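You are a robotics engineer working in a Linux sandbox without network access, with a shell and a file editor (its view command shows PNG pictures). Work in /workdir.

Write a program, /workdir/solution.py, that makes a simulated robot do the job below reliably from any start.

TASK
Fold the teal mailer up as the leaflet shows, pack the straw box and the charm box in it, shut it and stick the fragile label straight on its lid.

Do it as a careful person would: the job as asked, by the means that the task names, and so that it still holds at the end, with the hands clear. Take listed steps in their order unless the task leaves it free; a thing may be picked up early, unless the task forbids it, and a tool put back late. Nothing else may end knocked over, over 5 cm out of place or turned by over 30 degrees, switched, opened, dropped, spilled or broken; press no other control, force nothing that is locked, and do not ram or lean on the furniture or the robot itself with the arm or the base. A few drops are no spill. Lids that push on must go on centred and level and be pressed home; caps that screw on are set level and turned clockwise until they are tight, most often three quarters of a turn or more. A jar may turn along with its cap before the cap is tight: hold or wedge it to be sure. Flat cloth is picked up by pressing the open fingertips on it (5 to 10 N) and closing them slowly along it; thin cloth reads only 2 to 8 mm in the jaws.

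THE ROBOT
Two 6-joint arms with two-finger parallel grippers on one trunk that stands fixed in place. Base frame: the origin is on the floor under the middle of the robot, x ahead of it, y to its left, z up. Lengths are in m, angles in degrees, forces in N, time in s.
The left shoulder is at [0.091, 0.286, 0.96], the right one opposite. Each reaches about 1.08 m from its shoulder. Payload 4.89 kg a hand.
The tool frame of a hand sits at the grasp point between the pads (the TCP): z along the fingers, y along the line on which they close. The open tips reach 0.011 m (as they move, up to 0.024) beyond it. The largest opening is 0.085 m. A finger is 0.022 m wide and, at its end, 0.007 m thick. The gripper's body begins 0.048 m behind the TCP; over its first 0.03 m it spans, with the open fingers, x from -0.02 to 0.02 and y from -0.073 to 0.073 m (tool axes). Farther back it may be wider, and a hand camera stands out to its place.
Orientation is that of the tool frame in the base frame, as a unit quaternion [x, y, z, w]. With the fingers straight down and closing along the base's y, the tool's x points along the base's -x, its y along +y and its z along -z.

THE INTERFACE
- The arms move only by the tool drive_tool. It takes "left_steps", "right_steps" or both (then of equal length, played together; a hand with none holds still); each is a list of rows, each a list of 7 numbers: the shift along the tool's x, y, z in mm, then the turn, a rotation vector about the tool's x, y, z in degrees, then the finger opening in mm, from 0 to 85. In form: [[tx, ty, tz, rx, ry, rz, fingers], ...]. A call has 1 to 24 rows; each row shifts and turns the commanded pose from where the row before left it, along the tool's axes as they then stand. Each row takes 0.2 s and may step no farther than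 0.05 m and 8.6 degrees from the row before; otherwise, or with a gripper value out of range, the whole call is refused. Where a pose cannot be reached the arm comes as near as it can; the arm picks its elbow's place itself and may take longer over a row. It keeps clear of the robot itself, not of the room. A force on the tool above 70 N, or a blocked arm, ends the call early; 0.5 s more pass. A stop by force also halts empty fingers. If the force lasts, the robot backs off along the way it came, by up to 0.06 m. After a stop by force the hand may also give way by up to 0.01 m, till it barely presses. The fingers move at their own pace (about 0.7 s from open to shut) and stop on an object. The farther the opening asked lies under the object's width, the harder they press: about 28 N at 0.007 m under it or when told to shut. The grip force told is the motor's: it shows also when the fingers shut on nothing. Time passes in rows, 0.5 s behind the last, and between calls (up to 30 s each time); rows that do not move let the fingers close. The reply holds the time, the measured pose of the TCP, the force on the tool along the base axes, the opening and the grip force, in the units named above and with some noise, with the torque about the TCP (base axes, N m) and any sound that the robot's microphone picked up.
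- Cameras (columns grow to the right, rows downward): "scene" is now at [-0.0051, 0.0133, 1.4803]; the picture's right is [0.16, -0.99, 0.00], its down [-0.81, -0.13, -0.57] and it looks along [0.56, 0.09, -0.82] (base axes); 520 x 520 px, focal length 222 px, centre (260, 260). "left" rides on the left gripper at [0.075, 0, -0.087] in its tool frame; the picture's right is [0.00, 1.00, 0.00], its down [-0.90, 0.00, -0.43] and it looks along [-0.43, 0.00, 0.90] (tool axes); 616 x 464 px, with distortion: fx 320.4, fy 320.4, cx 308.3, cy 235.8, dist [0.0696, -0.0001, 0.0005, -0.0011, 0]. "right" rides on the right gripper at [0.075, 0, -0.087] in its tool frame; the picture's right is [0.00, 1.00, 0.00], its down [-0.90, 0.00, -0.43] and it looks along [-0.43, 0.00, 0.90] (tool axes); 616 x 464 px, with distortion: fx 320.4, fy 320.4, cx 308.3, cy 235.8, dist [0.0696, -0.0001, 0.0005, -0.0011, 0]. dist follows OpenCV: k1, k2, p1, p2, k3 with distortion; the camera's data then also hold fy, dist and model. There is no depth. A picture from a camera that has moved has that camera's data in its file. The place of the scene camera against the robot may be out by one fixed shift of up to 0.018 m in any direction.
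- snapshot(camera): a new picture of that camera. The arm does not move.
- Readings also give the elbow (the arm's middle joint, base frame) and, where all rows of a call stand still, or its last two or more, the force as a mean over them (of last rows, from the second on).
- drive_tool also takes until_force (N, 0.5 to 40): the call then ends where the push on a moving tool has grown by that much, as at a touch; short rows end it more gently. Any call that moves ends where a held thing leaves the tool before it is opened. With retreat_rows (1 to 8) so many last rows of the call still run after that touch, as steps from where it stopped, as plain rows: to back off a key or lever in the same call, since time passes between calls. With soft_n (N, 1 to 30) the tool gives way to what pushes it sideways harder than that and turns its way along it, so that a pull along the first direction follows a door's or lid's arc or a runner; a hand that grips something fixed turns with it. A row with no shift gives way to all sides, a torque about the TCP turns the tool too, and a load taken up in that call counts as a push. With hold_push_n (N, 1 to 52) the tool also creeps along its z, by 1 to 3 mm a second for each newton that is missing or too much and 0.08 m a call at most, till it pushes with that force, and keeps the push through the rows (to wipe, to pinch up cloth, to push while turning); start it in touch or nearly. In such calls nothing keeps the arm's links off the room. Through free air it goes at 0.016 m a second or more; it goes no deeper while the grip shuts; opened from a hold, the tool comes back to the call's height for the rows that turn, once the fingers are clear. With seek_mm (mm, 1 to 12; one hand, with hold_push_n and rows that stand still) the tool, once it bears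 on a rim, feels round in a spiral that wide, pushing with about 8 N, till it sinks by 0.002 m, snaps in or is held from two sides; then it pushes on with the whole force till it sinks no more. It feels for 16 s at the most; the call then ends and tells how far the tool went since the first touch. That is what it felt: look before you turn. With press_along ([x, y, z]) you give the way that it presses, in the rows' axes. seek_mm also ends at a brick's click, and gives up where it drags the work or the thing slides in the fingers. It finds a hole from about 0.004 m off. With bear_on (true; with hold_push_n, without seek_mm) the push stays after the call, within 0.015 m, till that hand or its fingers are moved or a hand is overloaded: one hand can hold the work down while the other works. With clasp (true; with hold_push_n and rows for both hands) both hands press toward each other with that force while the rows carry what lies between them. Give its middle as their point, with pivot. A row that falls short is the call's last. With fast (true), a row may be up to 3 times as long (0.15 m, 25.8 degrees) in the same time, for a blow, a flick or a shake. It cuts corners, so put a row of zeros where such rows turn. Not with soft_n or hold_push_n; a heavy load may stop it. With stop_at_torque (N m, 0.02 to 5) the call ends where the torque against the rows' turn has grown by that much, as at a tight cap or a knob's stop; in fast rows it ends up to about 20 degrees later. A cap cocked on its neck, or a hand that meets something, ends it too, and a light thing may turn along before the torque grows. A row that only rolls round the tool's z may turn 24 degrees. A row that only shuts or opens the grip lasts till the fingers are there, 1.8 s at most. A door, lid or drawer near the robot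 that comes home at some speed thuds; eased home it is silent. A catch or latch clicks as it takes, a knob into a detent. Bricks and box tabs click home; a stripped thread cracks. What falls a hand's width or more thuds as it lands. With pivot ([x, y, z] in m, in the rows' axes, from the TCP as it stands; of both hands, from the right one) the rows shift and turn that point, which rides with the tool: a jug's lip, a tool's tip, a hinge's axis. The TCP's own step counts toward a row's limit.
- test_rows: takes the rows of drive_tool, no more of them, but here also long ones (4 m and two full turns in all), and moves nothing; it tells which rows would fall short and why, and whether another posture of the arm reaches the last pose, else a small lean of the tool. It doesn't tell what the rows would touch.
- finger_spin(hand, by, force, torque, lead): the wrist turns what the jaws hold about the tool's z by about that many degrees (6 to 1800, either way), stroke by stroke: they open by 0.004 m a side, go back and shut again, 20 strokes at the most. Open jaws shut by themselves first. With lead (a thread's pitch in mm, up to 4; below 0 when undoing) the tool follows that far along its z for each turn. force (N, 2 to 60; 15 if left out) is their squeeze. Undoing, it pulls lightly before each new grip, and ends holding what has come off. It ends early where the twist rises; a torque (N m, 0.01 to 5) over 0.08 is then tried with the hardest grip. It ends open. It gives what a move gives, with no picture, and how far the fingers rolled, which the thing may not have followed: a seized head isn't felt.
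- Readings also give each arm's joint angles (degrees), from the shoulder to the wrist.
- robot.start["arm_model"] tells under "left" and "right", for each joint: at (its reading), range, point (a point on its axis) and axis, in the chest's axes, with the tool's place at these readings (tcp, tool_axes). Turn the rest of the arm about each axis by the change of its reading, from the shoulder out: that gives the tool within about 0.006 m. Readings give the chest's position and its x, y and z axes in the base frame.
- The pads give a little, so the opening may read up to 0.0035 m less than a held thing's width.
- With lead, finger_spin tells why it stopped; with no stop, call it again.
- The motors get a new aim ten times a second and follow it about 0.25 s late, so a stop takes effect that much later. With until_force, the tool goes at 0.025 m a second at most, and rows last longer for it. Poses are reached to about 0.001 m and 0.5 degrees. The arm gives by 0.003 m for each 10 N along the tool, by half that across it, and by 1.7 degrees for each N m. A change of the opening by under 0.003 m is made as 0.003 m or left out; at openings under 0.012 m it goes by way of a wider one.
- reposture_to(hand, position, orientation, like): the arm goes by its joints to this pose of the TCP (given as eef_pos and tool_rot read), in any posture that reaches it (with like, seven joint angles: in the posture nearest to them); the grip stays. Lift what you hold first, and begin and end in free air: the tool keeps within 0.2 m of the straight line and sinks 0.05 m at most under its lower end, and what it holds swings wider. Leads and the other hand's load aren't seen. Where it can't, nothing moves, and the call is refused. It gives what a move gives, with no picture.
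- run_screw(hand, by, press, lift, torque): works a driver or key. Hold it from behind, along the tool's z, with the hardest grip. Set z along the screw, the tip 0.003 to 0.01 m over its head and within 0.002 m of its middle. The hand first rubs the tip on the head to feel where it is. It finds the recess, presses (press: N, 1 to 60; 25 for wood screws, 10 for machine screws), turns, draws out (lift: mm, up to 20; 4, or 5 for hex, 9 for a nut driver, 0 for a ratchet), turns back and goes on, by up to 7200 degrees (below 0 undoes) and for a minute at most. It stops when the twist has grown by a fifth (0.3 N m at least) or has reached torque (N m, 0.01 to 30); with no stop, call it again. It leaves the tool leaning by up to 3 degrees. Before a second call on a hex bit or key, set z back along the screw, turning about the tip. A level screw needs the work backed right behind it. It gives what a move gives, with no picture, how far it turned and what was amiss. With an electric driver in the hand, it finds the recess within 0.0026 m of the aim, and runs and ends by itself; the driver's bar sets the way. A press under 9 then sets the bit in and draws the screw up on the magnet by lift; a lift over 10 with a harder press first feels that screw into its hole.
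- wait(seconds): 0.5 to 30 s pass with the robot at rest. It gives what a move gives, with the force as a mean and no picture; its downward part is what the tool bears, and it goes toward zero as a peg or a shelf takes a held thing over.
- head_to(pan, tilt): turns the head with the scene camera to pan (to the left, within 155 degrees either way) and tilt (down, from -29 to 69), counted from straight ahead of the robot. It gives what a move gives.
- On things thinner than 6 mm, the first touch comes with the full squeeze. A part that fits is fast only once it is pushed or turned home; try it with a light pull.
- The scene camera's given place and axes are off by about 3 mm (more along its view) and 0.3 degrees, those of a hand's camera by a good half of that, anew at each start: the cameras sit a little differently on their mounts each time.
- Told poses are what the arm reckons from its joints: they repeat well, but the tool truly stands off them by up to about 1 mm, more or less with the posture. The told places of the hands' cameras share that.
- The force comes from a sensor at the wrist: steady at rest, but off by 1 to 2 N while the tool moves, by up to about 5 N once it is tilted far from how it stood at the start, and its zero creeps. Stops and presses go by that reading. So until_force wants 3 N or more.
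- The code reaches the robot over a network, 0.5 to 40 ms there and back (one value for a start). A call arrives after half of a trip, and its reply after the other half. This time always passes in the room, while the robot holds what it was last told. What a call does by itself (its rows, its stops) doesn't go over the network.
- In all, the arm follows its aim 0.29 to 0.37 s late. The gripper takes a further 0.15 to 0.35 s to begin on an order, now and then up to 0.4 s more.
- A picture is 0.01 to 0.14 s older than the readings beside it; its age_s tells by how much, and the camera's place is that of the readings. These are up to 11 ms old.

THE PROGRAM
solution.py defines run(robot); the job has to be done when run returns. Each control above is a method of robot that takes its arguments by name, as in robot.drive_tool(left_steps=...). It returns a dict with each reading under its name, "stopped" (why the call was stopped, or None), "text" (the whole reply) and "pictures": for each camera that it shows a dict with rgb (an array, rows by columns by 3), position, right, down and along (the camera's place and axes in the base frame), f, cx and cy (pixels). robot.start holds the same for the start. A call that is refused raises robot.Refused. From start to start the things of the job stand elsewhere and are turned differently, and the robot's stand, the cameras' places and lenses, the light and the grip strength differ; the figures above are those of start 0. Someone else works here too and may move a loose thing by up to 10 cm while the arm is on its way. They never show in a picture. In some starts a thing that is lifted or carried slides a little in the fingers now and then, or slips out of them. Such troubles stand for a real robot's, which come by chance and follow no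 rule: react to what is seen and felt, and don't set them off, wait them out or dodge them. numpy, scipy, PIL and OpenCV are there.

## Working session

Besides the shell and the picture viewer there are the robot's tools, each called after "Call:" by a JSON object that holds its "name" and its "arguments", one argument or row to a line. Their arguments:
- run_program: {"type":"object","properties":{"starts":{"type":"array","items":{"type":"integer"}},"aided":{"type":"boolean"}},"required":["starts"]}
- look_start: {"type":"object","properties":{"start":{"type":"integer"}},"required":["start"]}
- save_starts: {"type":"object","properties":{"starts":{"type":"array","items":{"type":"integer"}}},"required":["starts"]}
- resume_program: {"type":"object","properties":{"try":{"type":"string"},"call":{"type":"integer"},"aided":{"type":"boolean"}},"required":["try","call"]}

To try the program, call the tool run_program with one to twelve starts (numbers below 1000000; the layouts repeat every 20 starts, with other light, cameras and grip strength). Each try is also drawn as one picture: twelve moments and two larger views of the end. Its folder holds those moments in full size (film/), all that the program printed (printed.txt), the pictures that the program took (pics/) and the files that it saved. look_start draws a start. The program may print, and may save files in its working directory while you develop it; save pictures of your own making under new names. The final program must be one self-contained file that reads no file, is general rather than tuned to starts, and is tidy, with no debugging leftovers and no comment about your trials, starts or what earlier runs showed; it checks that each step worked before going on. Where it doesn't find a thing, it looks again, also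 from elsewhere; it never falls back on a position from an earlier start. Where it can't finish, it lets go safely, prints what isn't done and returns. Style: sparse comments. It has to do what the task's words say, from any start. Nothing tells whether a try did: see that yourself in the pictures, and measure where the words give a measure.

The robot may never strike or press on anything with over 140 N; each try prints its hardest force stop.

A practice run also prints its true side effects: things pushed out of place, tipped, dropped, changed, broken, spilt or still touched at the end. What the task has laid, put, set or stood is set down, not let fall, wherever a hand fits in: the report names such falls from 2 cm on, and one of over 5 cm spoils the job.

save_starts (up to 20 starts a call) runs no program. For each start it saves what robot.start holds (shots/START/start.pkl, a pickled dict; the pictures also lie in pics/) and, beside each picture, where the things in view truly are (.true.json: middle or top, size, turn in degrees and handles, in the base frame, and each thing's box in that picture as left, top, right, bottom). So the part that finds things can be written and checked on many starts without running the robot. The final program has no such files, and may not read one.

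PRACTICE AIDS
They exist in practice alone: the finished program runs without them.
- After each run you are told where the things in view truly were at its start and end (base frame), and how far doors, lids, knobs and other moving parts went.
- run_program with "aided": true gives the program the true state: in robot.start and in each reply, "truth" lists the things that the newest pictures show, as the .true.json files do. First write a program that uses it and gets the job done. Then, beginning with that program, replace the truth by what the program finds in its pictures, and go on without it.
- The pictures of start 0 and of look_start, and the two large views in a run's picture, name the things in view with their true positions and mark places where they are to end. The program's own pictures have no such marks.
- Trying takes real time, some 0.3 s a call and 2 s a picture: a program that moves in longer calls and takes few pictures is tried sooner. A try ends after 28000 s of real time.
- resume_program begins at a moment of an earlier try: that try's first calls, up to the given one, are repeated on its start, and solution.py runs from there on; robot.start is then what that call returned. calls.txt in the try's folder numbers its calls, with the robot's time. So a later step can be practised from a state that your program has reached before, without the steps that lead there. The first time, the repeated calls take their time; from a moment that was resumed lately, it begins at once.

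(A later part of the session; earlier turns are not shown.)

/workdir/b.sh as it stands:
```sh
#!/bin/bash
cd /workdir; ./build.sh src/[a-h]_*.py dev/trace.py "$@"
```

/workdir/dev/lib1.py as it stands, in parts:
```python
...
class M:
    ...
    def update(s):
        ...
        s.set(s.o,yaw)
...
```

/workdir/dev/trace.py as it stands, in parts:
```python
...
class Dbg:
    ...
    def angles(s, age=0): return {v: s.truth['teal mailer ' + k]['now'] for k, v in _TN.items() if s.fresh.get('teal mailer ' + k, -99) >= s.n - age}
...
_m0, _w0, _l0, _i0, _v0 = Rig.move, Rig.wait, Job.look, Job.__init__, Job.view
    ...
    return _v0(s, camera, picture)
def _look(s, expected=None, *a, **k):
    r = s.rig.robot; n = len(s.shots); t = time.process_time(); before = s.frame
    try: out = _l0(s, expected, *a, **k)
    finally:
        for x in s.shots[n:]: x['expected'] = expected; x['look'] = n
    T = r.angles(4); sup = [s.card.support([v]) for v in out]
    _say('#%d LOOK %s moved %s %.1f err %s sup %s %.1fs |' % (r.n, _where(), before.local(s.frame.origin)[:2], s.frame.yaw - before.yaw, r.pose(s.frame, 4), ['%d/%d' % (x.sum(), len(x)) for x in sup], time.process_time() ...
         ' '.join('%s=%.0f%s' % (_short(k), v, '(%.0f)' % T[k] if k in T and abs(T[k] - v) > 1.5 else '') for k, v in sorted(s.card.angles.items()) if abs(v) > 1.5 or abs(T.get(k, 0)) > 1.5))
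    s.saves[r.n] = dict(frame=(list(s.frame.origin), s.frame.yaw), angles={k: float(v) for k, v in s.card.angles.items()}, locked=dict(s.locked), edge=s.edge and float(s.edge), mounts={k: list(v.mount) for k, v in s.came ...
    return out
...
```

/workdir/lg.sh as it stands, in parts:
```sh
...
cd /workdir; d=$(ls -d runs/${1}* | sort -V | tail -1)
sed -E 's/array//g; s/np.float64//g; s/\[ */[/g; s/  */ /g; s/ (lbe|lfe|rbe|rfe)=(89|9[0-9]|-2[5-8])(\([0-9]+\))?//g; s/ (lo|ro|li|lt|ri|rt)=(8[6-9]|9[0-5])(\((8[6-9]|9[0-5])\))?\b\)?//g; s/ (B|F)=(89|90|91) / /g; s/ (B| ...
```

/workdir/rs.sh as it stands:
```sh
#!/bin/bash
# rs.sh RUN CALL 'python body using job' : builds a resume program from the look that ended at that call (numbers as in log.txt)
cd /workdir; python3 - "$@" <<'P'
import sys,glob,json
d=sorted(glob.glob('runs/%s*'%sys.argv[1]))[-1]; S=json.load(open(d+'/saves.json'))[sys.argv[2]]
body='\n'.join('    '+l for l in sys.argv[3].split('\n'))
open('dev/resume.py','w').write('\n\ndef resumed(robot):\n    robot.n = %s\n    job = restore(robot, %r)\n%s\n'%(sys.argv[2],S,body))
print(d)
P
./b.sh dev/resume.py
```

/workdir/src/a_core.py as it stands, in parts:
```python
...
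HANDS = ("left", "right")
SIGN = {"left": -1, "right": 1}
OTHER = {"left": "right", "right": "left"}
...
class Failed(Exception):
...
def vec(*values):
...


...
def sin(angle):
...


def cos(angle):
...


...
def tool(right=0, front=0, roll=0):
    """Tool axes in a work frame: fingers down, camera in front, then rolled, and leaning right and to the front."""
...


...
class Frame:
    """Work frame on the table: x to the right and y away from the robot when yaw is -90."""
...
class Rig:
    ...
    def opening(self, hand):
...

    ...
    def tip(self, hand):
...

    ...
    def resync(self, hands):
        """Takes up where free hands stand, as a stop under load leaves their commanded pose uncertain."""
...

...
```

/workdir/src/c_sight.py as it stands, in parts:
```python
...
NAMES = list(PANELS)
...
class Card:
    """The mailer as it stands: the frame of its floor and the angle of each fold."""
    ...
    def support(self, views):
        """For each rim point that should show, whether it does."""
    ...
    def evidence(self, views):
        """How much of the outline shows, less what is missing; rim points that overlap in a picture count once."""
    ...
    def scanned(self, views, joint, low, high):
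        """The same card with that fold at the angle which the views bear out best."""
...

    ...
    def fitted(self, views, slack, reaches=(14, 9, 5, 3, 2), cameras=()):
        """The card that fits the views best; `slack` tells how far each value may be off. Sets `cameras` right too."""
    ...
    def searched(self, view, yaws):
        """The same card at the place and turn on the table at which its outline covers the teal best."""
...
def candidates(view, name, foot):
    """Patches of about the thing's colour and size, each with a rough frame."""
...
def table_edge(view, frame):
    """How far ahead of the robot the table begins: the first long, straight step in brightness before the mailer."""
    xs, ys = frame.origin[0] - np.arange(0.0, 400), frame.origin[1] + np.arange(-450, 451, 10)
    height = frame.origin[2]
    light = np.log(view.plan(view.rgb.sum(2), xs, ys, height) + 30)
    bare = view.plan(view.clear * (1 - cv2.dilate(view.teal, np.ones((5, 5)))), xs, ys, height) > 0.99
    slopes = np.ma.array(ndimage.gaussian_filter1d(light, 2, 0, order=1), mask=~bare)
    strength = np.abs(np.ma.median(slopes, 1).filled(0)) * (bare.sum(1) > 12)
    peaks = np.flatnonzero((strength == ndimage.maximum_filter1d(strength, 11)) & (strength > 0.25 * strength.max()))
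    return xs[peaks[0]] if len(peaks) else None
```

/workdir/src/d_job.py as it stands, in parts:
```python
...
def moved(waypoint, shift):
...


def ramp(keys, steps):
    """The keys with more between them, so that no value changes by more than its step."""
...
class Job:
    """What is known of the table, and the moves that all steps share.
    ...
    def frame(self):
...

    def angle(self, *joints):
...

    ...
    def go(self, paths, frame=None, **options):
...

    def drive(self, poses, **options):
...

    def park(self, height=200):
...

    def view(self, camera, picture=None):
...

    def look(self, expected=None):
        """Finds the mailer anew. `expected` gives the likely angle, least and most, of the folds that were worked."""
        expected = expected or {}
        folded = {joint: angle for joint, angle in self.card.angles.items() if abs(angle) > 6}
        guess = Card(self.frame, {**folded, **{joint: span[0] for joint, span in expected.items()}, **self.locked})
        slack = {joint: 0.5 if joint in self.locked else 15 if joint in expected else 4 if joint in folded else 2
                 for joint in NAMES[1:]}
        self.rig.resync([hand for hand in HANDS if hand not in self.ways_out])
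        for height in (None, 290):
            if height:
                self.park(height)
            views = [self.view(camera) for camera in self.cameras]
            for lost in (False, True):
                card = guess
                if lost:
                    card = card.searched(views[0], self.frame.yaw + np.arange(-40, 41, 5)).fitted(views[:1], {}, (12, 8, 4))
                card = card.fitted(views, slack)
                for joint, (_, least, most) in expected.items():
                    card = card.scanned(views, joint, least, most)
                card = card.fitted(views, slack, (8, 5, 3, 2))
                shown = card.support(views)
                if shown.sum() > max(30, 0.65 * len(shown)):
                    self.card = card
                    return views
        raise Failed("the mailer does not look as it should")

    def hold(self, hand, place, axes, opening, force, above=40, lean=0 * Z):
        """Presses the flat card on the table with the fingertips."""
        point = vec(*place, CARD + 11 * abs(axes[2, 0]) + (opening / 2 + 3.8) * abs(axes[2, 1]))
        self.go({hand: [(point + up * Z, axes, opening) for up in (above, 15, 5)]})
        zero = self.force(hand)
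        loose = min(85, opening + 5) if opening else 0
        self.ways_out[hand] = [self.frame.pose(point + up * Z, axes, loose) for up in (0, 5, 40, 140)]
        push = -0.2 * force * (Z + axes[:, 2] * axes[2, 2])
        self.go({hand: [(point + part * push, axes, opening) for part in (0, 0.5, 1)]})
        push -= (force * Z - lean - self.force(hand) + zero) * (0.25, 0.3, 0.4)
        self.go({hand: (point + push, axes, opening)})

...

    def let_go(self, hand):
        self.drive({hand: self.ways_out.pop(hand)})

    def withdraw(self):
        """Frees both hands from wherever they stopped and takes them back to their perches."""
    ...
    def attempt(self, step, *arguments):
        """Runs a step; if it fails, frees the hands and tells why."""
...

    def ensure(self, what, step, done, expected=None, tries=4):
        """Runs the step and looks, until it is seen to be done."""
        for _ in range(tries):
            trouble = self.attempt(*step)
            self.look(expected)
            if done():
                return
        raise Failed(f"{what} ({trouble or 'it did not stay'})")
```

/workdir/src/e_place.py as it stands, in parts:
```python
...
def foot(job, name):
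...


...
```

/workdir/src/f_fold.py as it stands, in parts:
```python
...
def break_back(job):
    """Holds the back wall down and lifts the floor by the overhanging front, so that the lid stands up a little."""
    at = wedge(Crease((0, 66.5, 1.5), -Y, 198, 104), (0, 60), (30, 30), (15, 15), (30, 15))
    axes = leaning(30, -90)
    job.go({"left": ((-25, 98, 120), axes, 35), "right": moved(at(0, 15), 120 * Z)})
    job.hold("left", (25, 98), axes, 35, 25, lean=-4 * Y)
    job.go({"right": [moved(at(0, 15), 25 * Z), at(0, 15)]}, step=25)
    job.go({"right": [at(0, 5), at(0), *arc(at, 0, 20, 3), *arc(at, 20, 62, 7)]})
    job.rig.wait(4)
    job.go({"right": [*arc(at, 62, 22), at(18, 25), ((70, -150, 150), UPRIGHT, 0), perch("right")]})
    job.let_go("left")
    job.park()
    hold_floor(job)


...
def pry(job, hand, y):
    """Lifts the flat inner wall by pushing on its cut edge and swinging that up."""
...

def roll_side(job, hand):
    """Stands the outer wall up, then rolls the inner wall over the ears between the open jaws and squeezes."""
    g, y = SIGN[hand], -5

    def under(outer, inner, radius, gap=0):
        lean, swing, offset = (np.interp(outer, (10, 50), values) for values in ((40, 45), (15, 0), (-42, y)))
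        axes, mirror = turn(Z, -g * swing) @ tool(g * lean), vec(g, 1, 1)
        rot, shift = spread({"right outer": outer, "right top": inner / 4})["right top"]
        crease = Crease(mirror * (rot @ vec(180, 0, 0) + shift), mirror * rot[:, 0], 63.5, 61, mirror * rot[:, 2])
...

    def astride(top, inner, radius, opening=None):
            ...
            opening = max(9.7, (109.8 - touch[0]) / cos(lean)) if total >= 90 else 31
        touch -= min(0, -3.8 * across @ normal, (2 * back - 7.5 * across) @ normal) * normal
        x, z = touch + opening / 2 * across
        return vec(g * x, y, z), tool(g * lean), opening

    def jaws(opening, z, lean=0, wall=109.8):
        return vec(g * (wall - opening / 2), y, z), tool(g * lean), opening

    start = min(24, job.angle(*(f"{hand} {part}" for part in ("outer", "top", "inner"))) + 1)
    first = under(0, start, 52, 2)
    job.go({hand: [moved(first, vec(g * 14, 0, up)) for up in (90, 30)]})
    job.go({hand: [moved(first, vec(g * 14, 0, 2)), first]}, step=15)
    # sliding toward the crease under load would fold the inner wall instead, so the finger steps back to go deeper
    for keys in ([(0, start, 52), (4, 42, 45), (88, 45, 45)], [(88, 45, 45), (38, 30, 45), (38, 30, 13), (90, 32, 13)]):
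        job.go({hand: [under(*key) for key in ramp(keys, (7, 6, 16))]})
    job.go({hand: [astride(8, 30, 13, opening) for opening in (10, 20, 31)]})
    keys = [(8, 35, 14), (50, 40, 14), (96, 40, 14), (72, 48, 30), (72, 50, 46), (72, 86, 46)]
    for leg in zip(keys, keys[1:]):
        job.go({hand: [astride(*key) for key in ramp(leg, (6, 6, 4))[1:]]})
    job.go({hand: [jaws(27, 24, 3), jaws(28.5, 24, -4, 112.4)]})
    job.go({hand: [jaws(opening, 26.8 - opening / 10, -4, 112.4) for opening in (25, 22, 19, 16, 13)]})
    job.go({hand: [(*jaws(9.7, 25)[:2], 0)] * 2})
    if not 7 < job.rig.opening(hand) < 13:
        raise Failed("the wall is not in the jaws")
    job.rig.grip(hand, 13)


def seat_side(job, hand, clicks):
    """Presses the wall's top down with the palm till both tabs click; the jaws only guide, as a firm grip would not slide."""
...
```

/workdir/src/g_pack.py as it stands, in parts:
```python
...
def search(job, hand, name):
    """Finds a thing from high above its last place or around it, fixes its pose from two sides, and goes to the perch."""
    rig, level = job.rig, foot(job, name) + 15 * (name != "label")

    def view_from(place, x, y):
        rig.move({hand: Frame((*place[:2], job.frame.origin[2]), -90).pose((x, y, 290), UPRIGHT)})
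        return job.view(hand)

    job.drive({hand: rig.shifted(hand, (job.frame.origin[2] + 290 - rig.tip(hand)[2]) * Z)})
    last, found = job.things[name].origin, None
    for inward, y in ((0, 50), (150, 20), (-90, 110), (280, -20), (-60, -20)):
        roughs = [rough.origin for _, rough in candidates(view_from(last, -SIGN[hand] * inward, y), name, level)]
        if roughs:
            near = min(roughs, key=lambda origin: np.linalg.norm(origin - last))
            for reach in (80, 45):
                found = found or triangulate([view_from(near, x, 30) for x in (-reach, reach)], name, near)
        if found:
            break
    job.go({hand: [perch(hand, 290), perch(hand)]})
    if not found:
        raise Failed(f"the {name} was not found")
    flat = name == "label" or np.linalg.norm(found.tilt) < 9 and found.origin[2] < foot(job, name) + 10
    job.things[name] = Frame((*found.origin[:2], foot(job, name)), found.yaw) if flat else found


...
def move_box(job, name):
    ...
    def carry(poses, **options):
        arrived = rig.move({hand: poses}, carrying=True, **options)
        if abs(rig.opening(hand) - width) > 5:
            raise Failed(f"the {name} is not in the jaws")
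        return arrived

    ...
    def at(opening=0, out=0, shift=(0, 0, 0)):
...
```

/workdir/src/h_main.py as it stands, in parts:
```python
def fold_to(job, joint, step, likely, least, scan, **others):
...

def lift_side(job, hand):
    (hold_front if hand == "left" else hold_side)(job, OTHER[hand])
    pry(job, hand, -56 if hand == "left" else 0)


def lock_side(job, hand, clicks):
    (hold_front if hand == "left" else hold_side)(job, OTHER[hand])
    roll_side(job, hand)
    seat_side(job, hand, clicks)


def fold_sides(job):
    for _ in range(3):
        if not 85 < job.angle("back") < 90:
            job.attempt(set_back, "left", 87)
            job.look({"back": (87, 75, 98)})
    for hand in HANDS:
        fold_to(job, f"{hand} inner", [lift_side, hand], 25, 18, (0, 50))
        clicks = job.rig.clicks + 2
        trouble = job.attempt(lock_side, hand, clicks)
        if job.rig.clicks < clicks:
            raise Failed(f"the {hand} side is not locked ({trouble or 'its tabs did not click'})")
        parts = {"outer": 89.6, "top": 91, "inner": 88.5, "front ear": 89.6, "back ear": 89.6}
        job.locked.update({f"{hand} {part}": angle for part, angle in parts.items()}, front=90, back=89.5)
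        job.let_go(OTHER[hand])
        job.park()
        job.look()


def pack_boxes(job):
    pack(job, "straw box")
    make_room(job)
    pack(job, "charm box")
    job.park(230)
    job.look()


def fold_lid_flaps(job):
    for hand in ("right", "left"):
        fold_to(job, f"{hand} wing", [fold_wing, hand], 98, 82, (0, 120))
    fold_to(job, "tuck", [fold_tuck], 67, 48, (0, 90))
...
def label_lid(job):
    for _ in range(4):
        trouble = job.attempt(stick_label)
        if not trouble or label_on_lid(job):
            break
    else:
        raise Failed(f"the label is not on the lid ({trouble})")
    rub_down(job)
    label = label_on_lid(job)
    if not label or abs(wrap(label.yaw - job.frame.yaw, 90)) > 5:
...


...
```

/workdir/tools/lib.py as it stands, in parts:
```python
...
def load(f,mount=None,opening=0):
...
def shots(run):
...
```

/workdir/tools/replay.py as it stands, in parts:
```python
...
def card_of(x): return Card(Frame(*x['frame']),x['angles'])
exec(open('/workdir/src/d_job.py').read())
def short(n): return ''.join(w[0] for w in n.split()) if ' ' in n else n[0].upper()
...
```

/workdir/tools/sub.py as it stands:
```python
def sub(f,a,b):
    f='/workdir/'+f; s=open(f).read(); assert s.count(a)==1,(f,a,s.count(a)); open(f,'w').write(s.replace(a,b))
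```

```bash
cd /workdir && for s in 70 67 60; do echo == $s; sed -E 's/array//g; s/np.float64//g; s/\[ */[/g; s/  */ /g' runs/083_start$s/log.txt | grep -E "LOOK fold_sides|set_back|roll_side|LOOK fold_to" | awk '/fold_sides|set_back|roll_side/{p=1} p' | head -15 | sed -E 's/sup \[[^]]*\]//; s/ r\[[^]]*\]\[/ r[/; s/ (rbe|rfe|ro|rt|ri|rw)=[-0-9()]*//g' | cut -c1-175; done
```

```text
== 70
#137 set_back:1054 | l[-39 76 222][0 1 -1] w2.9/39 r[-1 0 9] w2.9/39 | [-1 0 2] -0 t0 B=87 F=91 lfe=94
#143 LOOK fold_sides:1508 moved [-0.3 -0.1] 0.0 err [-1 0 2] -0 t0  0.6s | B=88 F=90 lbe=95 lfe=93(94)
#153 LOOK fold_to:1466 moved [0.7 -0.5] -0.1 err [0 -1 2] -0 t0  0.8s | B=87 F=90 lbe=95 lfe=92(94) li=26(50) lt=0(7)
#154 roll_side:1125 | l[-249 -43 36][-1 0 0] w0.0/33 r[0 -2 12] w2.9/39 | [0 -1 2] -0 t0 B=84 F=91 lfe=94 li=24
#155 roll_side:1126 | l[-235 -42 6][-1 0 0] w0.0/32 r[1 -1 10] w2.9/39 | [0 -1 2] -0 t0 B=84 F=91 lbe=96 lfe=94 li=25
#156 roll_side:1129 | l[-80 -6 108][-2 1 1] w0.0/32 r[0 -1 10] w2.9/39 | [1 -1 1] -0 t0 F=91 lbe=96 lfe=94 li=44 lo=83 lt=10
#157 roll_side:1129 | l[-102 -6 86][-3 0 1] w0.0/32 r[2 -1 6] w2.9/39 | [1 -1 1] -0 t0 B=83 F=91 lbe=96 lfe=94 li=27 lo=90 lt=3
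#158 roll_side:1130 | l[-111 -5 75][-2 0 1] w31.2/1 r[0 -1 9] w2.9/39 | [1 -1 2] -0 t0 B=82 F=91 lbe=96 lfe=94 li=31 lo=90 lt=5
#159 roll_side:1133 | l[-99 -5 65][-3 0 5] w28.8/2 r[3 -1 7] w2.9/38 | [2 -1 1] -0 t0 B=82 F=91 lbe=96 lfe=97 li=52 lo=91 lt=25
#160 roll_side:1133 | l[-99 -5 56][-1 0 5] w20.8/3 r[2 0 7] w2.9/39 | [2 -1 1] -0 t0 B=83 F=91 lbe=92 lfe=94 li=60 lo=89 lt=69
#161 roll_side:1133 | l[-92 -6 47][-1 0 2] w40.8/1 r[4 -1 7] w2.9/39 | [1 -1 1] -0 t0 B=83 F=91 lbe=92 lfe=94 li=52 lo=90 lt=64
#162 roll_side:1133 | l[-85 -6 34][0 0 1] w55.2/0 r[0 -1 7] w2.9/38 | [1 -1 2] -0 t0 B=83 F=91 lbe=92 lfe=94 li=56 lo=90 lt=63
#163 roll_side:1133 | l[-96 -6 25][0 1 0] w26.4/2 r[3 -1 7] w2.9/38 | [2 -1 1] -0 t0 B=83 F=91 lbe=90 lfe=93 li=87 lo=89 lt=70
#164 roll_side:1134 | l[-100 -5 25][-7 1 2] w20.8/6 r[3 -2 9] w2.9/39 | [2 -1 2] -0 t0 B=83 F=91 lbe=91 lfe=92 li=100 lo=90 lt=67
#165 roll_side:1135 | l[-105 -6 26][2 -1 -1] w13.1/2 r[1 -1 7] w2.9/39 | [1 -1 2] -0 t0 B=83 F=91 lbe=90 lfe=90 li=113 lo=90 lt=64
== 67
#136 set_back:1054 | l[-39 74 222][2 -1 0] w2.9/32 r[-1 0 8] w2.9/32 | [0 -2 0] -0 t0 B=87 F=91 lfe=96
#142 LOOK fold_sides:1508 moved [0.1 -0.2] 0.2 err [0 -1 0] -1 t0  0.8s | B=88 F=90 lbe=94(98) lfe=92(96)
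#152 LOOK fold_to:1466 moved [1.3 0. ] -0.1 err [-1 -1 0] -1 t0  0.8s | B=87 F=90 lbe=94(98) lfe=92(96) li=28(51) lt=0(6)
#153 roll_side:1125 | l[-249 -41 36][2 -2 0] w0.0/30 r[1 -1 8] w2.9/32 | [-1 -1 0] -1 t0 B=87 F=91 lfe=96 li=26
#154 roll_side:1126 | l[-235 -42 5][1 -2 0] w0.0/30 r[2 -1 8] w2.9/32 | [-2 -1 0] -1 t0 B=87 F=91 lfe=96 li=26
#155 roll_side:1129 | l[-80 -5 108][1 -2 1] w0.0/30 r[1 0 7] w3.2/32 | [-1 0 0] -1 t0 F=91 lbe=98 lfe=96 li=45 lo=82 lt=10
#156 roll_side:1129 | l[-102 -5 86][1 -3 0] w0.0/29 r[0 0 7] w2.9/32 | [-1 0 1] -1 t0 F=91 lbe=98 lfe=96 li=28 lo=90 lt=3
#157 roll_side:1130 | l[-111 -5 74][1 -2 1] w31.2/1 r[2 -1 8] w2.9/32 | [-1 0 0] -1 t0 B=87 F=91 lbe=98 lfe=96 li=33 lo=90 lt=5
#158 roll_side:1133 | l[-99 -5 64][-1 -2 4] w28.3/1 r[2 -1 7] w2.9/32 | [-1 0 0] -1 t0 B=87 F=91 lbe=98 lfe=98 li=51 lo=91 lt=29
#159 roll_side:1133 | l[-100 -5 56][0 -3 6] w21.6/4 r[2 0 7] w2.9/32 | [-1 0 0] -1 t0 B=87 F=91 lbe=98 lfe=96 li=67 lo=90 lt=58
#160 roll_side:1133 | l[-92 -5 46][1 -1 3] w40.4/2 r[2 0 7] w2.9/33 | [-1 0 0] -1 t0 B=87 F=91 lbe=98 lfe=96 li=58 lo=90 lt=56
#161 roll_side:1133 | l[-85 -5 33][2 -2 2] w55.2/1 r[3 -1 7] w2.9/32 | [-1 0 0] -1 t0 B=87 F=91 lbe=98 lfe=97 li=61 lo=90 lt=58
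#162 roll_side:1133 | l[-96 -5 24][-2 0 2] w28.1/2 r[4 -1 7] w3.2/32 | [0 -1 0] -1 t0 B=87 F=91 lbe=93 lfe=95 li=86 lo=90 lt=69
#163 roll_side:1134 | l[-97 -5 22][-5 1 -2] w28.1/3 r[4 -1 7] w2.9/32 | [-1 0 1] -1 t0 B=87 F=91 lbe=94 lfe=95 li=88 lo=90 lt=71
#164 roll_side:1135 | l[-104 -5 24][-2 0 -3] w13.9/4 r[4 -2 7] w2.9/32 | [-1 0 1] -1 t0 B=87 F=91 lbe=91 lfe=91 li=107 lo=90 lt=69
== 60
#137 set_back:1054 | l[-39 75 221][0 1 0] w2.8/21 r[2 -1 6] w2.8/21 | [1 -1 1] -0 t0 B=87 F=91 lbe=98 lfe=96
#143 LOOK fold_sides:1508 moved [0.2 -0.3] 0.1 err [1 0 1] -0 t0  0.7s | B=87 F=91 lbe=96(98) lfe=94(96)
#154 LOOK fold_to:1466 moved [0.7 0.3] 0.1 err [1 -1 1] -0 t0  0.8s | B=87 F=91 lbe=96(98) lfe=94(96) li=25
#155 roll_side:1125 | l[-250 -41 36][1 1 -1] w0.0/18 r[4 -1 6] w2.8/21 | [1 -1 1] -0 t0 B=87 F=91 lfe=96 li=24
#156 roll_side:1126 | l[-236 -42 6][0 1 -1] w0.0/17 r[4 -1 6] w2.8/21 | [1 -1 1] -0 t0 B=87 F=91 lfe=96 li=24
#157 roll_side:1129 | l[-80 -5 108][0 2 0] w0.0/17 r[3 0 6] w3.2/21 | [2 0 1] -0 t0 F=91 lbe=98 lfe=96 li=45 lo=82 lt=11
#158 roll_side:1129 | l[-102 -5 86][-1 1 -2] w0.0/17 r[3 -1 6] w3.2/22 | [1 -1 1] -0 t0 F=91 lbe=98 lfe=96 li=25 lo=90 lt=2
#159 roll_side:1130 | l[-112 -5 74][0 1 0] w31.6/1 r[3 0 6] w3.2/21 | [1 -1 1] -0 t0 B=87 F=91 lbe=98 lfe=96 li=30 lo=90 lt=5
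#160 roll_side:1133 | l[-100 -5 64][-2 1 5] w29.6/3 r[3 0 5] w3.2/21 | [1 -1 1] -0 t0 B=87 F=91 lbe=98 lfe=99 li=48 lo=91 lt=31
#161 roll_side:1133 | l[-100 -5 55][0 2 4] w20.4/1 r[3 0 5] w3.2/22 | [1 -1 1] -0 t0 B=87 F=91 lbe=94 lfe=97 li=45 lo=89 lt=83
#162 roll_side:1133 | l[-93 -5 46][0 1 1] w40.8/2 r[3 -1 5] w3.2/22 | [1 -1 1] -0 t0 B=87 F=91 lbe=94 lfe=97 li=38 lo=90 lt=77
#163 roll_side:1133 | l[-86 -5 33][1 1 2] w54.8/1 r[3 0 4] w3.2/22 | [1 -1 1] -0 t0 B=87 F=91 lbe=94 lfe=97 li=41 lo=90 lt=79
#164 roll_side:1133 | l[-97 -5 25][2 0 2] w27.6/1 r[2 0 5] w2.8/21 | [0 0 1] -0 t0 B=87 F=91 lbe=90 lfe=90 li=58 lo=89 lt=98
#165 roll_side:1134 | l[-98 -5 23][-2 0 1] w28.0/2 r[2 0 6] w2.8/22 | [0 0 2] -0 t0 B=87 F=91 lbe=90 lfe=90 li=61 lo=89 lt=98
#166 roll_side:1135 | l[-104 -6 26][5 -2 0] w16.8/10 r[-2 1 5] w2.8/21 | [-1 0 2] -0 t0 B=87 F=90 lbe=91 lfe=92 li=100 lo=90 lt=72
```

```bash
cd /workdir && for s in 70 67; do echo == $s; sed -E 's/array//g; s/np.float64//g; s/\[ */[/g; s/  */ /g' runs/083_start$s/log.txt | awk '/set_back/{p=1} p' | head -17 | sed -E 's/sup \[[^]]*\]//; s/ (rbe|rfe|ro|rt|ri|rw|lfe|lbe)=[-0-9()]*//g' | cut -c1-175; done; for d in runs/07[78]_* runs/083_*; do echo -n "${d#*start}:"; grep roll_side $d/log.txt | sed -n 7p | grep -oE " (B|F|lt|lbe|li)=[0-9]+" | tr -d '\n'; echo -n " | "; done
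```

```text
== 70
#137 set_back:1054 | l[-39 76 222][0 1 -1] w2.9/39 r[45 -67 37][-1 0 9] w2.9/39 | [-1 0 2] -0 t0 B=87 F=91
#138 wait | l[-39 76 222][-1 0 -1] w2.9/38 r[45 -67 37][-1 0 9] w2.9/39 | [-1 0 2] -0 t0 B=87 F=91
#139 let_go:715 | l[-200 0 290][0 1 0] w44.8/0 r[45 -67 37][-2 0 9] w2.9/39 | [-1 0 2] -0 t0 B=87 F=91
#140 park:660 | l[-205 -55 201][0 0 0] w0.0/33 r[44 -67 37][0 -1 10] w2.9/39 | [-1 0 2] -0 t0 B=87 F=91
#143 LOOK fold_sides:1508 moved [-0.3 -0.1] 0.0 err [-1 0 2] -0 t0  0.6s | B=88 F=90
#144 pry:1081 | l[-262 -56 5][0 1 0] w0.0/33 r[45 -67 37][-1 -1 12] w2.9/39 | [-1 0 2] -0 t0 B=87 F=91
#145 pry:1083 | l[-262 -56 0][-1 0 1] w0.0/33 r[45 -67 37][-3 0 9] w2.9/39 | [-1 0 2] -0 t0 B=87 F=91
#146 pry:1086 | l[-252 -55 0][-12 1 0] w0.0/34 r[47 -67 37][8 -1 8] w2.9/39 | [2 -1 2] -0 t0 B=87 F=91
#147 pry:1092 | l[-252 -56 -1][-15 1 2] w0.0/34 r[48 -67 37][8 -1 10] w2.9/39 | [2 -1 2] -0 t0 B=87 F=91
#148 pry:1093 | l[-224 -56 51][-10 0 9] w0.0/34 r[48 -67 37][10 -2 9] w2.9/38 | [3 -1 2] -0 t0 B=87 F=91 li=47 lt=8
#149 wait | l[-224 -55 51][-9 0 9] w0.0/34 r[48 -67 37][11 -1 8] w2.9/39 | [3 -1 2] -0 t0 B=87 F=91 li=50 lt=7
#150 pry:1095 | l[-205 -55 201][0 0 0] w0.0/33 r[44 -67 37][1 -1 8] w2.9/39 | [0 -1 2] -0 t0 B=86 F=91
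#153 LOOK fold_to:1466 moved [0.7 -0.5] -0.1 err [0 -1 2] -0 t0  0.8s | B=87 F=90 li=26(50) lt=0(7)
#154 roll_side:1125 | l[-249 -43 36][-1 0 0] w0.0/33 r[44 -66 36][0 -2 12] w2.9/39 | [0 -1 2] -0 t0 B=84 F=91 li=24
#155 roll_side:1126 | l[-235 -42 6][-1 0 0] w0.0/32 r[44 -66 36][1 -1 10] w2.9/39 | [0 -1 2] -0 t0 B=84 F=91 li=25
#156 roll_side:1129 | l[-80 -6 108][-2 1 1] w0.0/32 r[44 -66 36][0 -1 10] w2.9/39 | [1 -1 1] -0 t0 F=91 li=44 lo=83 lt=10
#157 roll_side:1129 | l[-102 -6 86][-3 0 1] w0.0/32 r[45 -66 36][2 -1 6] w2.9/39 | [1 -1 1] -0 t0 B=83 F=91 li=27 lo=90 lt=3
== 67
#136 set_back:1054 | l[-39 74 222][2 -1 0] w2.9/32 r[44 -67 37][-1 0 8] w2.9/32 | [0 -2 0] -0 t0 B=87 F=91
#137 wait | l[-39 74 222][1 -1 0] w2.9/31 r[44 -67 37][-1 0 8] w2.9/32 | [0 -2 0] -0 t0 B=87 F=91
#138 let_go:715 | l[-200 1 290][1 -1 -1] w44.9/0 r[44 -67 37][0 -1 9] w2.9/32 | [0 -2 0] -0 t0 B=87 F=91
#139 park:660 | l[-205 -55 201][1 -2 0] w0.0/30 r[44 -67 37][0 -1 8] w2.9/32 | [0 -2 0] -0 t0 B=87 F=91
#142 LOOK fold_sides:1508 moved [0.1 -0.2] 0.2 err [0 -1 0] -1 t0  0.8s | B=88 F=90
#143 pry:1081 | l[-261 -56 4][-1 1 0] w0.0/30 r[44 -67 37][-1 0 8] w2.9/32 | [0 -1 1] -1 t0 B=87 F=91
#144 pry:1083 | l[-261 -56 -1][-1 0 0] w0.0/30 r[44 -67 37][-1 0 8] w2.9/32 | [0 -1 1] -1 t0 B=87 F=91
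#145 pry:1086 | l[-252 -55 -1][-12 1 2] w0.0/27 r[47 -67 37][7 -1 8] w2.9/32 | [2 -2 0] -1 t0 B=87 F=91
#146 pry:1092 | l[-251 -55 -1][-16 0 4] w0.0/27 r[48 -67 37][10 -1 7] w2.9/32 | [3 -2 1] -1 t0 B=87 F=91
#147 pry:1093 | l[-224 -55 51][-9 -2 10] w0.0/27 r[48 -68 37][12 -2 8] w2.9/32 | [4 -2 1] -1 t0 B=87 F=91 li=50 lt=7
#148 wait | l[-224 -55 50][-9 -2 10] w0.0/27 r[48 -67 37][11 -1 8] w2.9/32 | [4 -2 1] -1 t0 B=87 F=91 li=51 lt=6
#149 pry:1095 | l[-205 -54 201][1 -1 0] w0.0/30 r[45 -67 37][2 -1 8] w2.9/32 | [1 -1 0] -1 t0 B=87 F=91
#152 LOOK fold_to:1466 moved [1.3 0. ] -0.1 err [-1 -1 0] -1 t0  0.8s | B=87 F=90 li=28(51) lt=0(6)
#153 roll_side:1125 | l[-249 -41 36][2 -2 0] w0.0/30 r[44 -67 37][1 -1 8] w2.9/32 | [-1 -1 0] -1 t0 B=87 F=91 li=26
#154 roll_side:1126 | l[-235 -42 5][1 -2 0] w0.0/30 r[43 -67 37][2 -1 8] w2.9/32 | [-2 -1 0] -1 t0 B=87 F=91 li=26
#155 roll_side:1129 | l[-80 -5 108][1 -2 1] w0.0/30 r[44 -67 37][1 0 7] w3.2/32 | [-1 0 0] -1 t0 F=91 li=45 lo=82 lt=10
#156 roll_side:1129 | l[-102 -5 86][1 -3 0] w0.0/29 r[43 -67 37][0 0 7] w2.9/32 | [-1 0 1] -1 t0 F=91 li=28 lo=90 lt=3
41: B=84 F=91 lbe=94 li=52 lt=71 | 42: B=82 F=91 lbe=96 li=56 lt=60 | 44: B=85 F=91 lbe=97 li=45 lt=73 | 45: B=85 F=91 lbe=93 li=43 lt=81 | 48: B=82 F=91 lbe=94 li=63 lt=58 | 49: B=82 F=91 lbe=96 li=54 lt=62 | 46: B=83 F=91 lbe=93 li=56 lt=70 | 50: B=84 F=91 lbe=90 li=46 lt=83 | 52: B=86 F=91 lbe=96 li=57 lt=72 | 54: B=86 F=91 lbe=95 li=48 lt=79 | 55: B=87 F=90 lbe=94 li=46 lt=82 | 56: B=86 F=91 lbe=93 li=48 lt=82 | 57: B=87 F=91 lbe=93 li=56 lt=74 | 59: B=86 F=91 lbe=92 li=48 lt=83 | 60: B=87 F=91 lbe=94 li=45 lt=83 | 61: | 62: B=87 F=91 lbe=93 li=40 lt=87 | 63: B=85 F=91 lbe=93 li=47 lt=83 | 64: B=86 F=91 lbe=94 li=45 lt=83 | 65: B=87 F=91 lbe=94 li=41 lt=87 | 66: B=84 F=91 lbe=92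 li=55 lt=75 | 67: B=87 F=91 lbe=98 li=67 lt=58 | 68: B=85 F=91 lbe=93 li=46 lt=84 | 69: B=86 F=91 lbe=92 li=48 lt=82 | 70: B=83 F=91 lbe=92 li=60 lt=69 | 71: B=86 F=91 lbe=92 li=42 lt=88 | 
```

```bash
cd /workdir && python3 - <<'E'
exec(open('tools/sub.py').read())
sub('src/c_sight.py','(strength > 0.25 * strength.max())','(strength > 0.55 * strength.max())')
s=open('src/f_fold.py').read()
old='''    job.go({"right": [moved(at(0, 15), 25 * Z), at(0, 15)]}, step=25)
'''
assert s.count(old)==2
s=s.replace(old,'''    job.go({"right": moved(at(0, 15), 30 * Z)})
    job.go({"right": at(0, 15)}, until_force=8)
''')
open('src/f_fold.py','w').write(s)
sub('src/f_fold.py','''    start = min(24, job.angle(*(f"{hand} {part}" for part in ("outer", "top", "inner"))) + 1)
    first = under(0, start, 52, 2)
    job.go({hand: [moved(first, vec(g * 14, 0, up)) for up in (90, 30)]})
    job.go({hand: [moved(first, vec(g * 14, 0, 2)), first]}, step=15)
    # sliding toward the crease under load would fold the inner wall instead, so the finger steps back to go deeper
    for keys in ([(0, start, 52), (4, 42, 45), (88, 45, 45)], [(88, 45, 45), (38, 30, 45), (38, 30, 13), (90, 32, 13)]):
        job.go({hand: [under(*key) for key in ramp(keys, (7, 6, 16))]})
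    job.go({hand: [astride(8, 30, 13, opening) for opening in (10, 20, 31)]})
    keys = [(8, 35, 14), (50, 40, 14), (96, 40, 14), (72, 48, 30), (72, 50, 46), (72, 86, 46)]
    for leg in zip(keys, keys[1:]):
''','''    def propping(outer, opening, lean):
        x, z = vec(109.8, 1.5) + 46 * vec(cos(outer), sin(outer)) - opening / 2 * vec(cos(lean), -sin(lean))
        return vec(g * x, y, z), tool(g * lean), opening

    keys = [(8, 35, 14), (50, 40, 14), (96, 40, 14), (72, 48, 30), (72, 50, 46), (72, 86, 46)]
    if lies_flat(job, hand):
        start = min(24, job.angle(*side(hand)) + 1)
        first = under(0, start, 52, 2)
        job.go({hand: [moved(first, vec(g * 14, 0, up)) for up in (90, 30)]})
        job.go({hand: [moved(first, vec(g * 14, 0, 2)), first]}, step=15)
        # sliding toward the crease under load would fold the inner wall instead, so the finger steps back to go deeper
        for leg in ([(0, start, 52), (4, 42, 45), (88, 45, 45)], [(88, 45, 45), (38, 30, 45), (38, 30, 13), (90, 32, 13)]):
            job.go({hand: [under(*key) for key in ramp(leg, (7, 6, 16))]})
        job.go({hand: [astride(8, 30, 13, opening) for opening in (10, 20, 31)]})
    else:
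        start, keys = (job.angle(f"{hand} outer") - 8, 85, 45), keys[2:]
        job.go({hand: [moved(propping(*start), vec(g * out, 0, out)) for out in (70, 70, 30, 0)]})
        job.go({hand: [propping(*key) for key in ramp([start, (89, 85, 45), (90, 21, 22)], (6, 4, 4))]})
    for leg in zip(keys, keys[1:]):
''')
sub('src/f_fold.py','''def roll_side(job, hand):''','''def side(hand):
    return [f"{hand} {part}" for part in ("outer", "top", "inner")]


def lies_flat(job, hand):
    return job.angle(f"{hand} outer") < 25


def roll_side(job, hand):''')
s=open('src/h_main.py').read()
a=s.index('def lift_side'); b=s.index('def pack_boxes')
s=s[:a]+'''def lift_side(job, hand):
    (hold_front if hand == "left" else hold_side)(job, OTHER[hand])
    pry(job, hand, -56 if hand == "left" else 0)


def square_back(job):
    """Leaning back, the back wall raises its ears into the side wall's way; leaning forward, it lowers the wings into it."""
    for _ in range(3):
        if "back" not in job.locked and not 87.5 < job.angle("back") < 90.5:
            job.attempt(set_back, "left", 89)
            job.look({"back": (89, 75, 98)})


def lock_side(job, hand, clicks):
    (hold_front if hand == "left" else hold_side)(job, OTHER[hand])
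    roll_side(job, hand)
    seat_side(job, hand, clicks)


def fold_side(job, hand):
    clicks = job.rig.clicks + 2
    for _ in range(3):
        if lies_flat(job, hand):
            fold_to(job, f"{hand} inner", [lift_side, hand], 25, 18, (0, 50))
        square_back(job)
        trouble = job.attempt(lock_side, hand, clicks)
        if job.rig.clicks >= clicks:
            return
        job.look({"back": (89, 75, 98), **{joint: (50, 0, 95) for joint in side(hand)}})
    raise Failed(f"the {hand} side is not locked ({trouble or 'its tabs did not click'})")


def fold_sides(job):
    for hand in HANDS:
        fold_side(job, hand)
        job.locked.update(zip(side(hand), (89.6, 91, 88.5)), front=90, back=89.5)
        job.locked.update({f"{hand} {wall} ear": 89.6 for wall in ("front", "back")})
        job.let_go(OTHER[hand])
        job.park()
        job.look()


'''+s[b:]
open('src/h_main.py','w').write(s)
sub('src/d_job.py','''    def let_go(self, hand):
        self.drive({hand: self.ways_out.pop(hand)})
''','''    def let_go(self, hand):
        if hand in self.ways_out:
            self.drive({hand: self.ways_out.pop(hand)})
''')
sub('src/g_pack.py','''    for inward, y in ((0, 50), (150, 20), (-90, 110), (280, -20), (-60, -20)):
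        roughs = [rough.origin for _, rough in candidates(view_from(last, -SIGN[hand] * inward, y), name, level)]
''','''    for inward, y in ((0, 20), (110, -70), (-100, 130), (230, 20), (-110, -70)):
        views = view_from(last, -SIGN[hand] * inward, y), job.view("scene")
        roughs = [rough.origin for view in views for _, rough in candidates(view, name, level)
                  if np.linalg.norm(rough.origin - last) < 300]
''')
sub('src/g_pack.py','''        if abs(rig.opening(hand) - width) > 5:
            raise''','''        if abs(rig.opening(hand) - width) > 5:
            job.things[name] = Frame((*rig.tip(hand)[:2], foot(job, name)), job.frame.yaw)
            raise''')
E
./rs.sh 071_start38 154 'job.ways_out.clear(); job.rig.aim = {h: (*job.rig.pose(h), 0) for h in HANDS}; robot.n = 191
job.look({"back": (89, 75, 98), **{joint: (50, 0, 95) for joint in side("left")}})
print(job.attempt(fold_sides))'; cat > /tmp/s3.py <<'E'
exec(open('/workdir/tools/lib.py').read())
for run in ('083_start60','083_start63','083_start70','083_start71','083_start67'):
  sh=shots(run)
  for i,(s,v) in enumerate(sh):
    e=s.get('expected') or {}
    if s.get('look')==i and any('inner' in k for k in e):
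        hand=list(e)[0].split()[0]; views=[x[1]() for x in sh[i:i+3]]
        expected={"back": (89, 75, 98),**{f'{hand} {p}':(50,0,95) for p in ('outer','top','inner')}}
        folded={j:a for j,a in s['angles'].items() if abs(a)>6}
        card=Card(Frame(*s['frame']),{**folded,**{j:sp[0] for j,sp in expected.items()},**s['locked']})
        slack={j:0.5 if j in s['locked'] else 15 if j in expected else 4 if j in folded else 2 for j in NAMES[1:]}
        card=card.fitted(views,slack)
        for j,(_,a,b) in expected.items(): card=card.scanned(views,j,a,b)
        card=card.fitted(views,slack,(8,5,3,2)); print(run,hand,[round(card.angles[j]) for j in expected],card.support(views).mean().round(2))
E
python3 /tmp/s3.py
```

```text
runs/071_start38
083_start60 left [88, 25, 51, 51] 0.72
083_start60 right [89, 97, 42, 50] 0.79
083_start63 left [86, 101, 39, 54] 0.81
083_start63 right [89, -1, 2, 26] 0.95
083_start70 left [87, 61, 4, 54] 0.74
083_start70 right [89, 97, 37, 51] 0.83
083_start71 left [86, 91, 35, 52] 0.74
083_start71 right [89, 56, 18, 50] 0.8
083_start67 left [88, -1, 12, 16] 0.95
083_start67 right [89, 5, 51, 53] 0.74
```

Call:
{"name": "resume_program", "arguments": {
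  "try": "071_start38",
  "call": 191,
  "aided": true
}}

```text
start 38: the program ran to its end; ended at 517 s after 74 calls; force stops 0; side effects: none; picture: runs/084_start38/film.png
truly, at the start (base frame, m): teal mailer middle [0.67, -0.127, 0.741], turned -109.0 degrees; straw box middle [0.665, 0.253, 0.749], turned -73.0 degrees; teal mailer inside top [0.673, -0.128, 0.743], turned -109.0 degrees; charm box middle [0.771, 0.263, 0.75], turned -84.0 degrees; fragile label middle [0.726, -0.495, 0.815], turned -64.0 degrees; teal mailer right inner wall middle [0.6, -0.327, 0.741], turned to 0.0 degrees (shut 90.0, open 0.0); teal mailer right wall top middle [0.612, -0.294, 0.741], turned to 0.0 degrees (shut 90.0, open 0.0); teal mailer right outer wall middle [0.624, -0.26, 0.741], turned to 0.0 degrees (shut 90.0, open 0.0); teal mailer right front ear middle [0.533, -0.223, 0.741], turned to -0.0 degrees (shut 90.0, open 0.0); teal mailer right back ear middle [0.718, -0.286, 0.741], turned to 0.0 degrees (shut 90.0, open 0.0); label feeder middle [0.76, -0.478, 0.777], turned -64.0 degrees; teal mailer left front ear middle [0.621, 0.033, 0.741], turned to -0.0 degrees (shut 90.0, open 0.0); teal mailer front wall middle [0.576, -0.095, 0.741], turned to 0.0 degrees (shut 90.0, open 0.0); teal mailer right lid wing middle [0.817, -0.306, 0.741], turned to 0.0 degrees (shut 90.0, open 0.0); teal mailer back wall middle [0.763, -0.159, 0.741], turned to -0.0 degrees (shut 90.0, open 0.0); teal mailer left inner wall middle [0.739, 0.074, 0.741], turned to 0.0 degrees (shut 90.0, open 0.0)
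truly, at the end (base frame, m): teal mailer middle [0.615, -0.107, 0.741], turned -97.0 degrees; straw box middle [0.665, 0.253, 0.749], turned -73.0 degrees; teal mailer inside top [0.619, -0.108, 0.743], turned -97.0 degrees; charm box middle [0.771, 0.263, 0.75], turned -84.0 degrees; fragile label middle [0.726, -0.495, 0.815], turned -64.0 degrees; teal mailer left lid wing middle [0.697, 0.005, 0.873], turned to 0.7 degrees (shut 90.0, open 0.0); teal mailer right lid wing middle [0.667, -0.236, 0.873], turned to 0.1 degrees (shut 90.0, open 0.0); teal mailer left wall top middle [0.627, -0.003, 0.807], turned to 87.3 degrees (shut 90.0, open 0.0); teal mailer right wall top middle [0.602, -0.212, 0.806], turned to 93.6 degrees (shut 90.0, open 0.0); teal mailer left outer wall middle [0.628, 0.001, 0.774], turned to 89.6 degrees (shut 90.0, open 0.0); teal mailer right outer wall middle [0.601, -0.215, 0.774], turned to 89.6 degrees (shut 90.0, open 0.0); teal mailer left inner wall middle [0.627, -0.007, 0.775], turned to 92.1 degrees (shut 90.0, open 0.0); teal mailer right inner wall middle [0.602, -0.208, 0.774], turned to 85.8 degrees (shut 90.0, open 0.0); teal mailer tuck flap middle [0.683, -0.116, 0.965], turned to 0.6 degrees (shut 90.0, open 0.0); teal mailer lid middle [0.682, -0.115, 0.871], turned to 0.1 degrees (shut 90.0, open 0.0); teal mailer front wall middle [0.549, -0.099, 0.774], turned to 90.4 degrees (shut 90.0, open 0.0)
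truly, parts that move: teal mailer right inner wall turns from 90 (shut) to 0 (open) degrees: 0 at the start, 0 to 109.6 on the way, 85.8 at the end; teal mailer right wall top turns from 90 (shut) to 0 (open) degrees: 0 at the start, -0.2 to 98.1 on the way, 93.6 at the end; teal mailer right outer wall turns from 90 (shut) to 0 (open) degrees: 0 at the start, 0 to 90.5 on the way, 89.6 at the end; teal mailer right front ear turns from 90 (shut) to 0 (open) degrees: -0 at the start, -0 to 95.7 on the way, 89.6 at the end; teal mailer right back ear turns from 90 (shut) to 0 (open) degrees: 0 at the start, 0 to 95.9 on the way, 89.6 at the end; teal mailer left front ear turns from 90 (shut) to 0 (open) degrees: -0 at the start, -0 to 90.9 on the way, 89.6 at the end; teal mailer front wall turns from 90 (shut) to 0 (open) degrees: 0 at the start, 0 to 91.1 on the way, 90.4 at the end; teal mailer right lid wing turns from 90 (shut) to 0 (open) degrees: 0 at the start, 0 to 0.1 on the way, 0.1 at the end
None
```

```bash
cd /workdir && python3 - <<'E'
exec(open('tools/sub.py').read())
s=open('src/d_job.py').read()
a=s.index('    def look(self'); b=s.index('    def hold(self')
s=s[:a]+'''    def followed(self, views, expected, lost):
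        """The card fitted to the views. `expected` gives the likely angle, least and most, of the folds that were worked."""
        folded = {joint: angle for joint, angle in self.card.angles.items() if abs(angle) > 6}
        card = Card(self.frame, {**folded, **{joint: span[0] for joint, span in expected.items()}, **self.locked})
        slack = {joint: 0.5 if joint in self.locked else 15 if joint in expected else 4 if joint in folded else 2
                 for joint in NAMES[1:]}
        if lost:
            card = card.searched(views[0], self.frame.yaw + np.arange(-40, 41, 5)).fitted(views[:1], {}, (12, 8, 4))
        card = card.fitted(views, slack)
        for joint, (_, least, most) in expected.items():
            card = card.scanned(views, joint, least, most)
        return card.fitted(views, slack, (8, 5, 3, 2))

    def look(self, *guesses):
        """Finds the mailer anew, by the guess at its folds that the pictures bear out best."""
        self.rig.resync([hand for hand in HANDS if hand not in self.ways_out])
        for height in (None, 290):
            if height:
                self.park(height)
            views = [self.view(camera) for camera in self.cameras]
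            for lost in (False, True):
                cards = [self.followed(views, expected, lost) for expected in guesses or [{}]]
                card = max(cards, key=lambda card: card.evidence(views))
                shown = card.support(views)
                if shown.sum() > max(30, 0.65 * len(shown)):
                    self.card = card
                    return views
        raise Failed("the mailer does not look as it should")

'''+s[b:]
open('src/d_job.py','w').write(s)
sub('src/d_job.py','def ensure(self, what, step, done, expected=None, tries=4):','def ensure(self, what, step, done, *guesses):')
sub('src/d_job.py','''        for _ in range(tries):
            trouble = self.attempt(*step)
            self.look(expected)''','''        for _ in range(4):
            trouble = self.attempt(*step)
            self.look(*guesses)''')
sub('src/h_main.py','''        job.look({"back": (89, 75, 98), **{joint: (50, 0, 95) for joint in side(hand)}})
''','''        job.look(*({"back": (89, 75, 98), **{joint: (angle, 0, 95) for joint, angle in zip(side(hand), shape)}}
                   for shape in ((0, 0, 20), (50, 0, 20), (50, 45, 55), (90, 90, 90))))
''')
sub('dev/trace.py','def _look(s, expected=None, *a, **k):\n','def _look(s, *a):\n    expected = a[0] if a else None\n')
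sub('dev/trace.py','try: out = _l0(s, expected, *a, **k)','try: out = _l0(s, *a)')
E
cat > /tmp/s3.py <<'E'
exec(open('/workdir/tools/lib.py').read()); exec(open('/workdir/src/d_job.py').read())
for run in ('083_start60','083_start63','083_start70','083_start71','083_start67','084_start38'):
  sh=shots(run)
  for i,(s,v) in enumerate(sh):
    e=s.get('expected') or {}
    if s.get('look')==i and any('inner' in k for k in e):
        hand=[k for k in e if 'inner' in k][0].split()[0]; views=[x[1]() for x in sh[i:i+3]]; S=[f'{hand} {p}' for p in ('outer','top','inner')]
        j=Job.__new__(Job); j.card=Card(Frame(*s['frame']),s['angles']); j.locked=s['locked']; t=time.process_time()
        cs=[j.followed(views,{"back": (89, 75, 98), **{k:(a,0,95) for k,a in zip(S,shape)}},False) for shape in ((0, 0, 20), (50, 0, 20), (50, 45, 55), (90, 90, 90))]
        print(run,hand,[([round(c.angles[k]) for k in S],c.evidence(views)) for c in cs],round(time.process_time()-t,1))
E
python3 /tmp/s3.py; python3 -c "
import json; print(list(json.load(open('runs/083_start64/saves.json'))))"
```

```text
083_start60 left [([0, 3, 22], 196), ([0, 2, 23], 195), ([5, 47, 57], -23), ([-3, 42, -17], 196)] 6.4
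083_start60 right [([0, 3, 23], 186), ([0, 3, 23], 186), ([97, 26, 59], 36), ([60, 89, 89], -6)] 6.7
083_start63 left [([-2, 5, 23], 234), ([-1, 5, 23], 237), ([100, 35, 52], 69), ([56, 90, 90], 81)] 6.5
083_start63 right [([-1, 4, 24], 203), ([-1, 2, 26], 199), ([96, 45, 55], 36), ([-2, 93, 89], 50)] 6.8
083_start70 left [([0, 4, 22], 203), ([0, 4, 22], 203), ([66, 0, 56], -58), ([-2, 41, -14], 202)] 6.5
083_start70 right [([1, 2, 24], 194), ([1, 2, 24], 194), ([97, 33, 53], 55), ([62, 90, 90], -20)] 7.2
083_start71 left [([-1, 4, 23], 235), ([-1, 3, 24], 233), ([97, 4, 57], 65), ([0, 93, 88], 84)] 7.4
083_start71 right [([-1, 3, 25], 201), ([-1, 5, 23], 206), ([25, 47, 57], -20), ([64, 90, 90], -24)] 6.9
083_start67 left [([-1, 5, 23], 209), ([-1, 4, 23], 205), ([95, 81, 55], 43), ([40, 92, 95], -33)] 7.0
083_start67 right [([-1, 4, 25], 210), ([-1, 4, 25], 211), ([62, 7, 55], -65), ([-2, 96, 96], 69)] 6.9
084_start38 left [([85, 0, 20], 84), ([82, 4, 20], 73), ([50, 45, 61], 246), ([51, 18, 89], 249)] 8.3
084_start38 right [([-1, 4, 23], 236), ([-1, 2, 24], 233), ([101, 38, 55], 70), ([-2, 94, 89], 81)] 7.1
['9', '20', '50', '60', '74', '90', '101', '108', '113', '124', '131', '141', '151', '175', '189', '212', '226', '234', '250']
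```

```bash
cd /workdir && python3 - <<'E'
exec(open('tools/sub.py').read())
sub('src/h_main.py','((0, 0, 20), (50, 0, 20), (50, 45, 55), (90, 90, 90))','((0, 0, 20), (50, 45, 55), (90, 90, 90))')
E
./rs.sh 083_start64 250 'job.things["charm box"] = Frame(job.frame.world((-146, -27, 0)), job.frame.yaw)
search(job, "left", "charm box")
print(job.attempt(pack, "charm box"))'
```

```text
runs/083_start64
```

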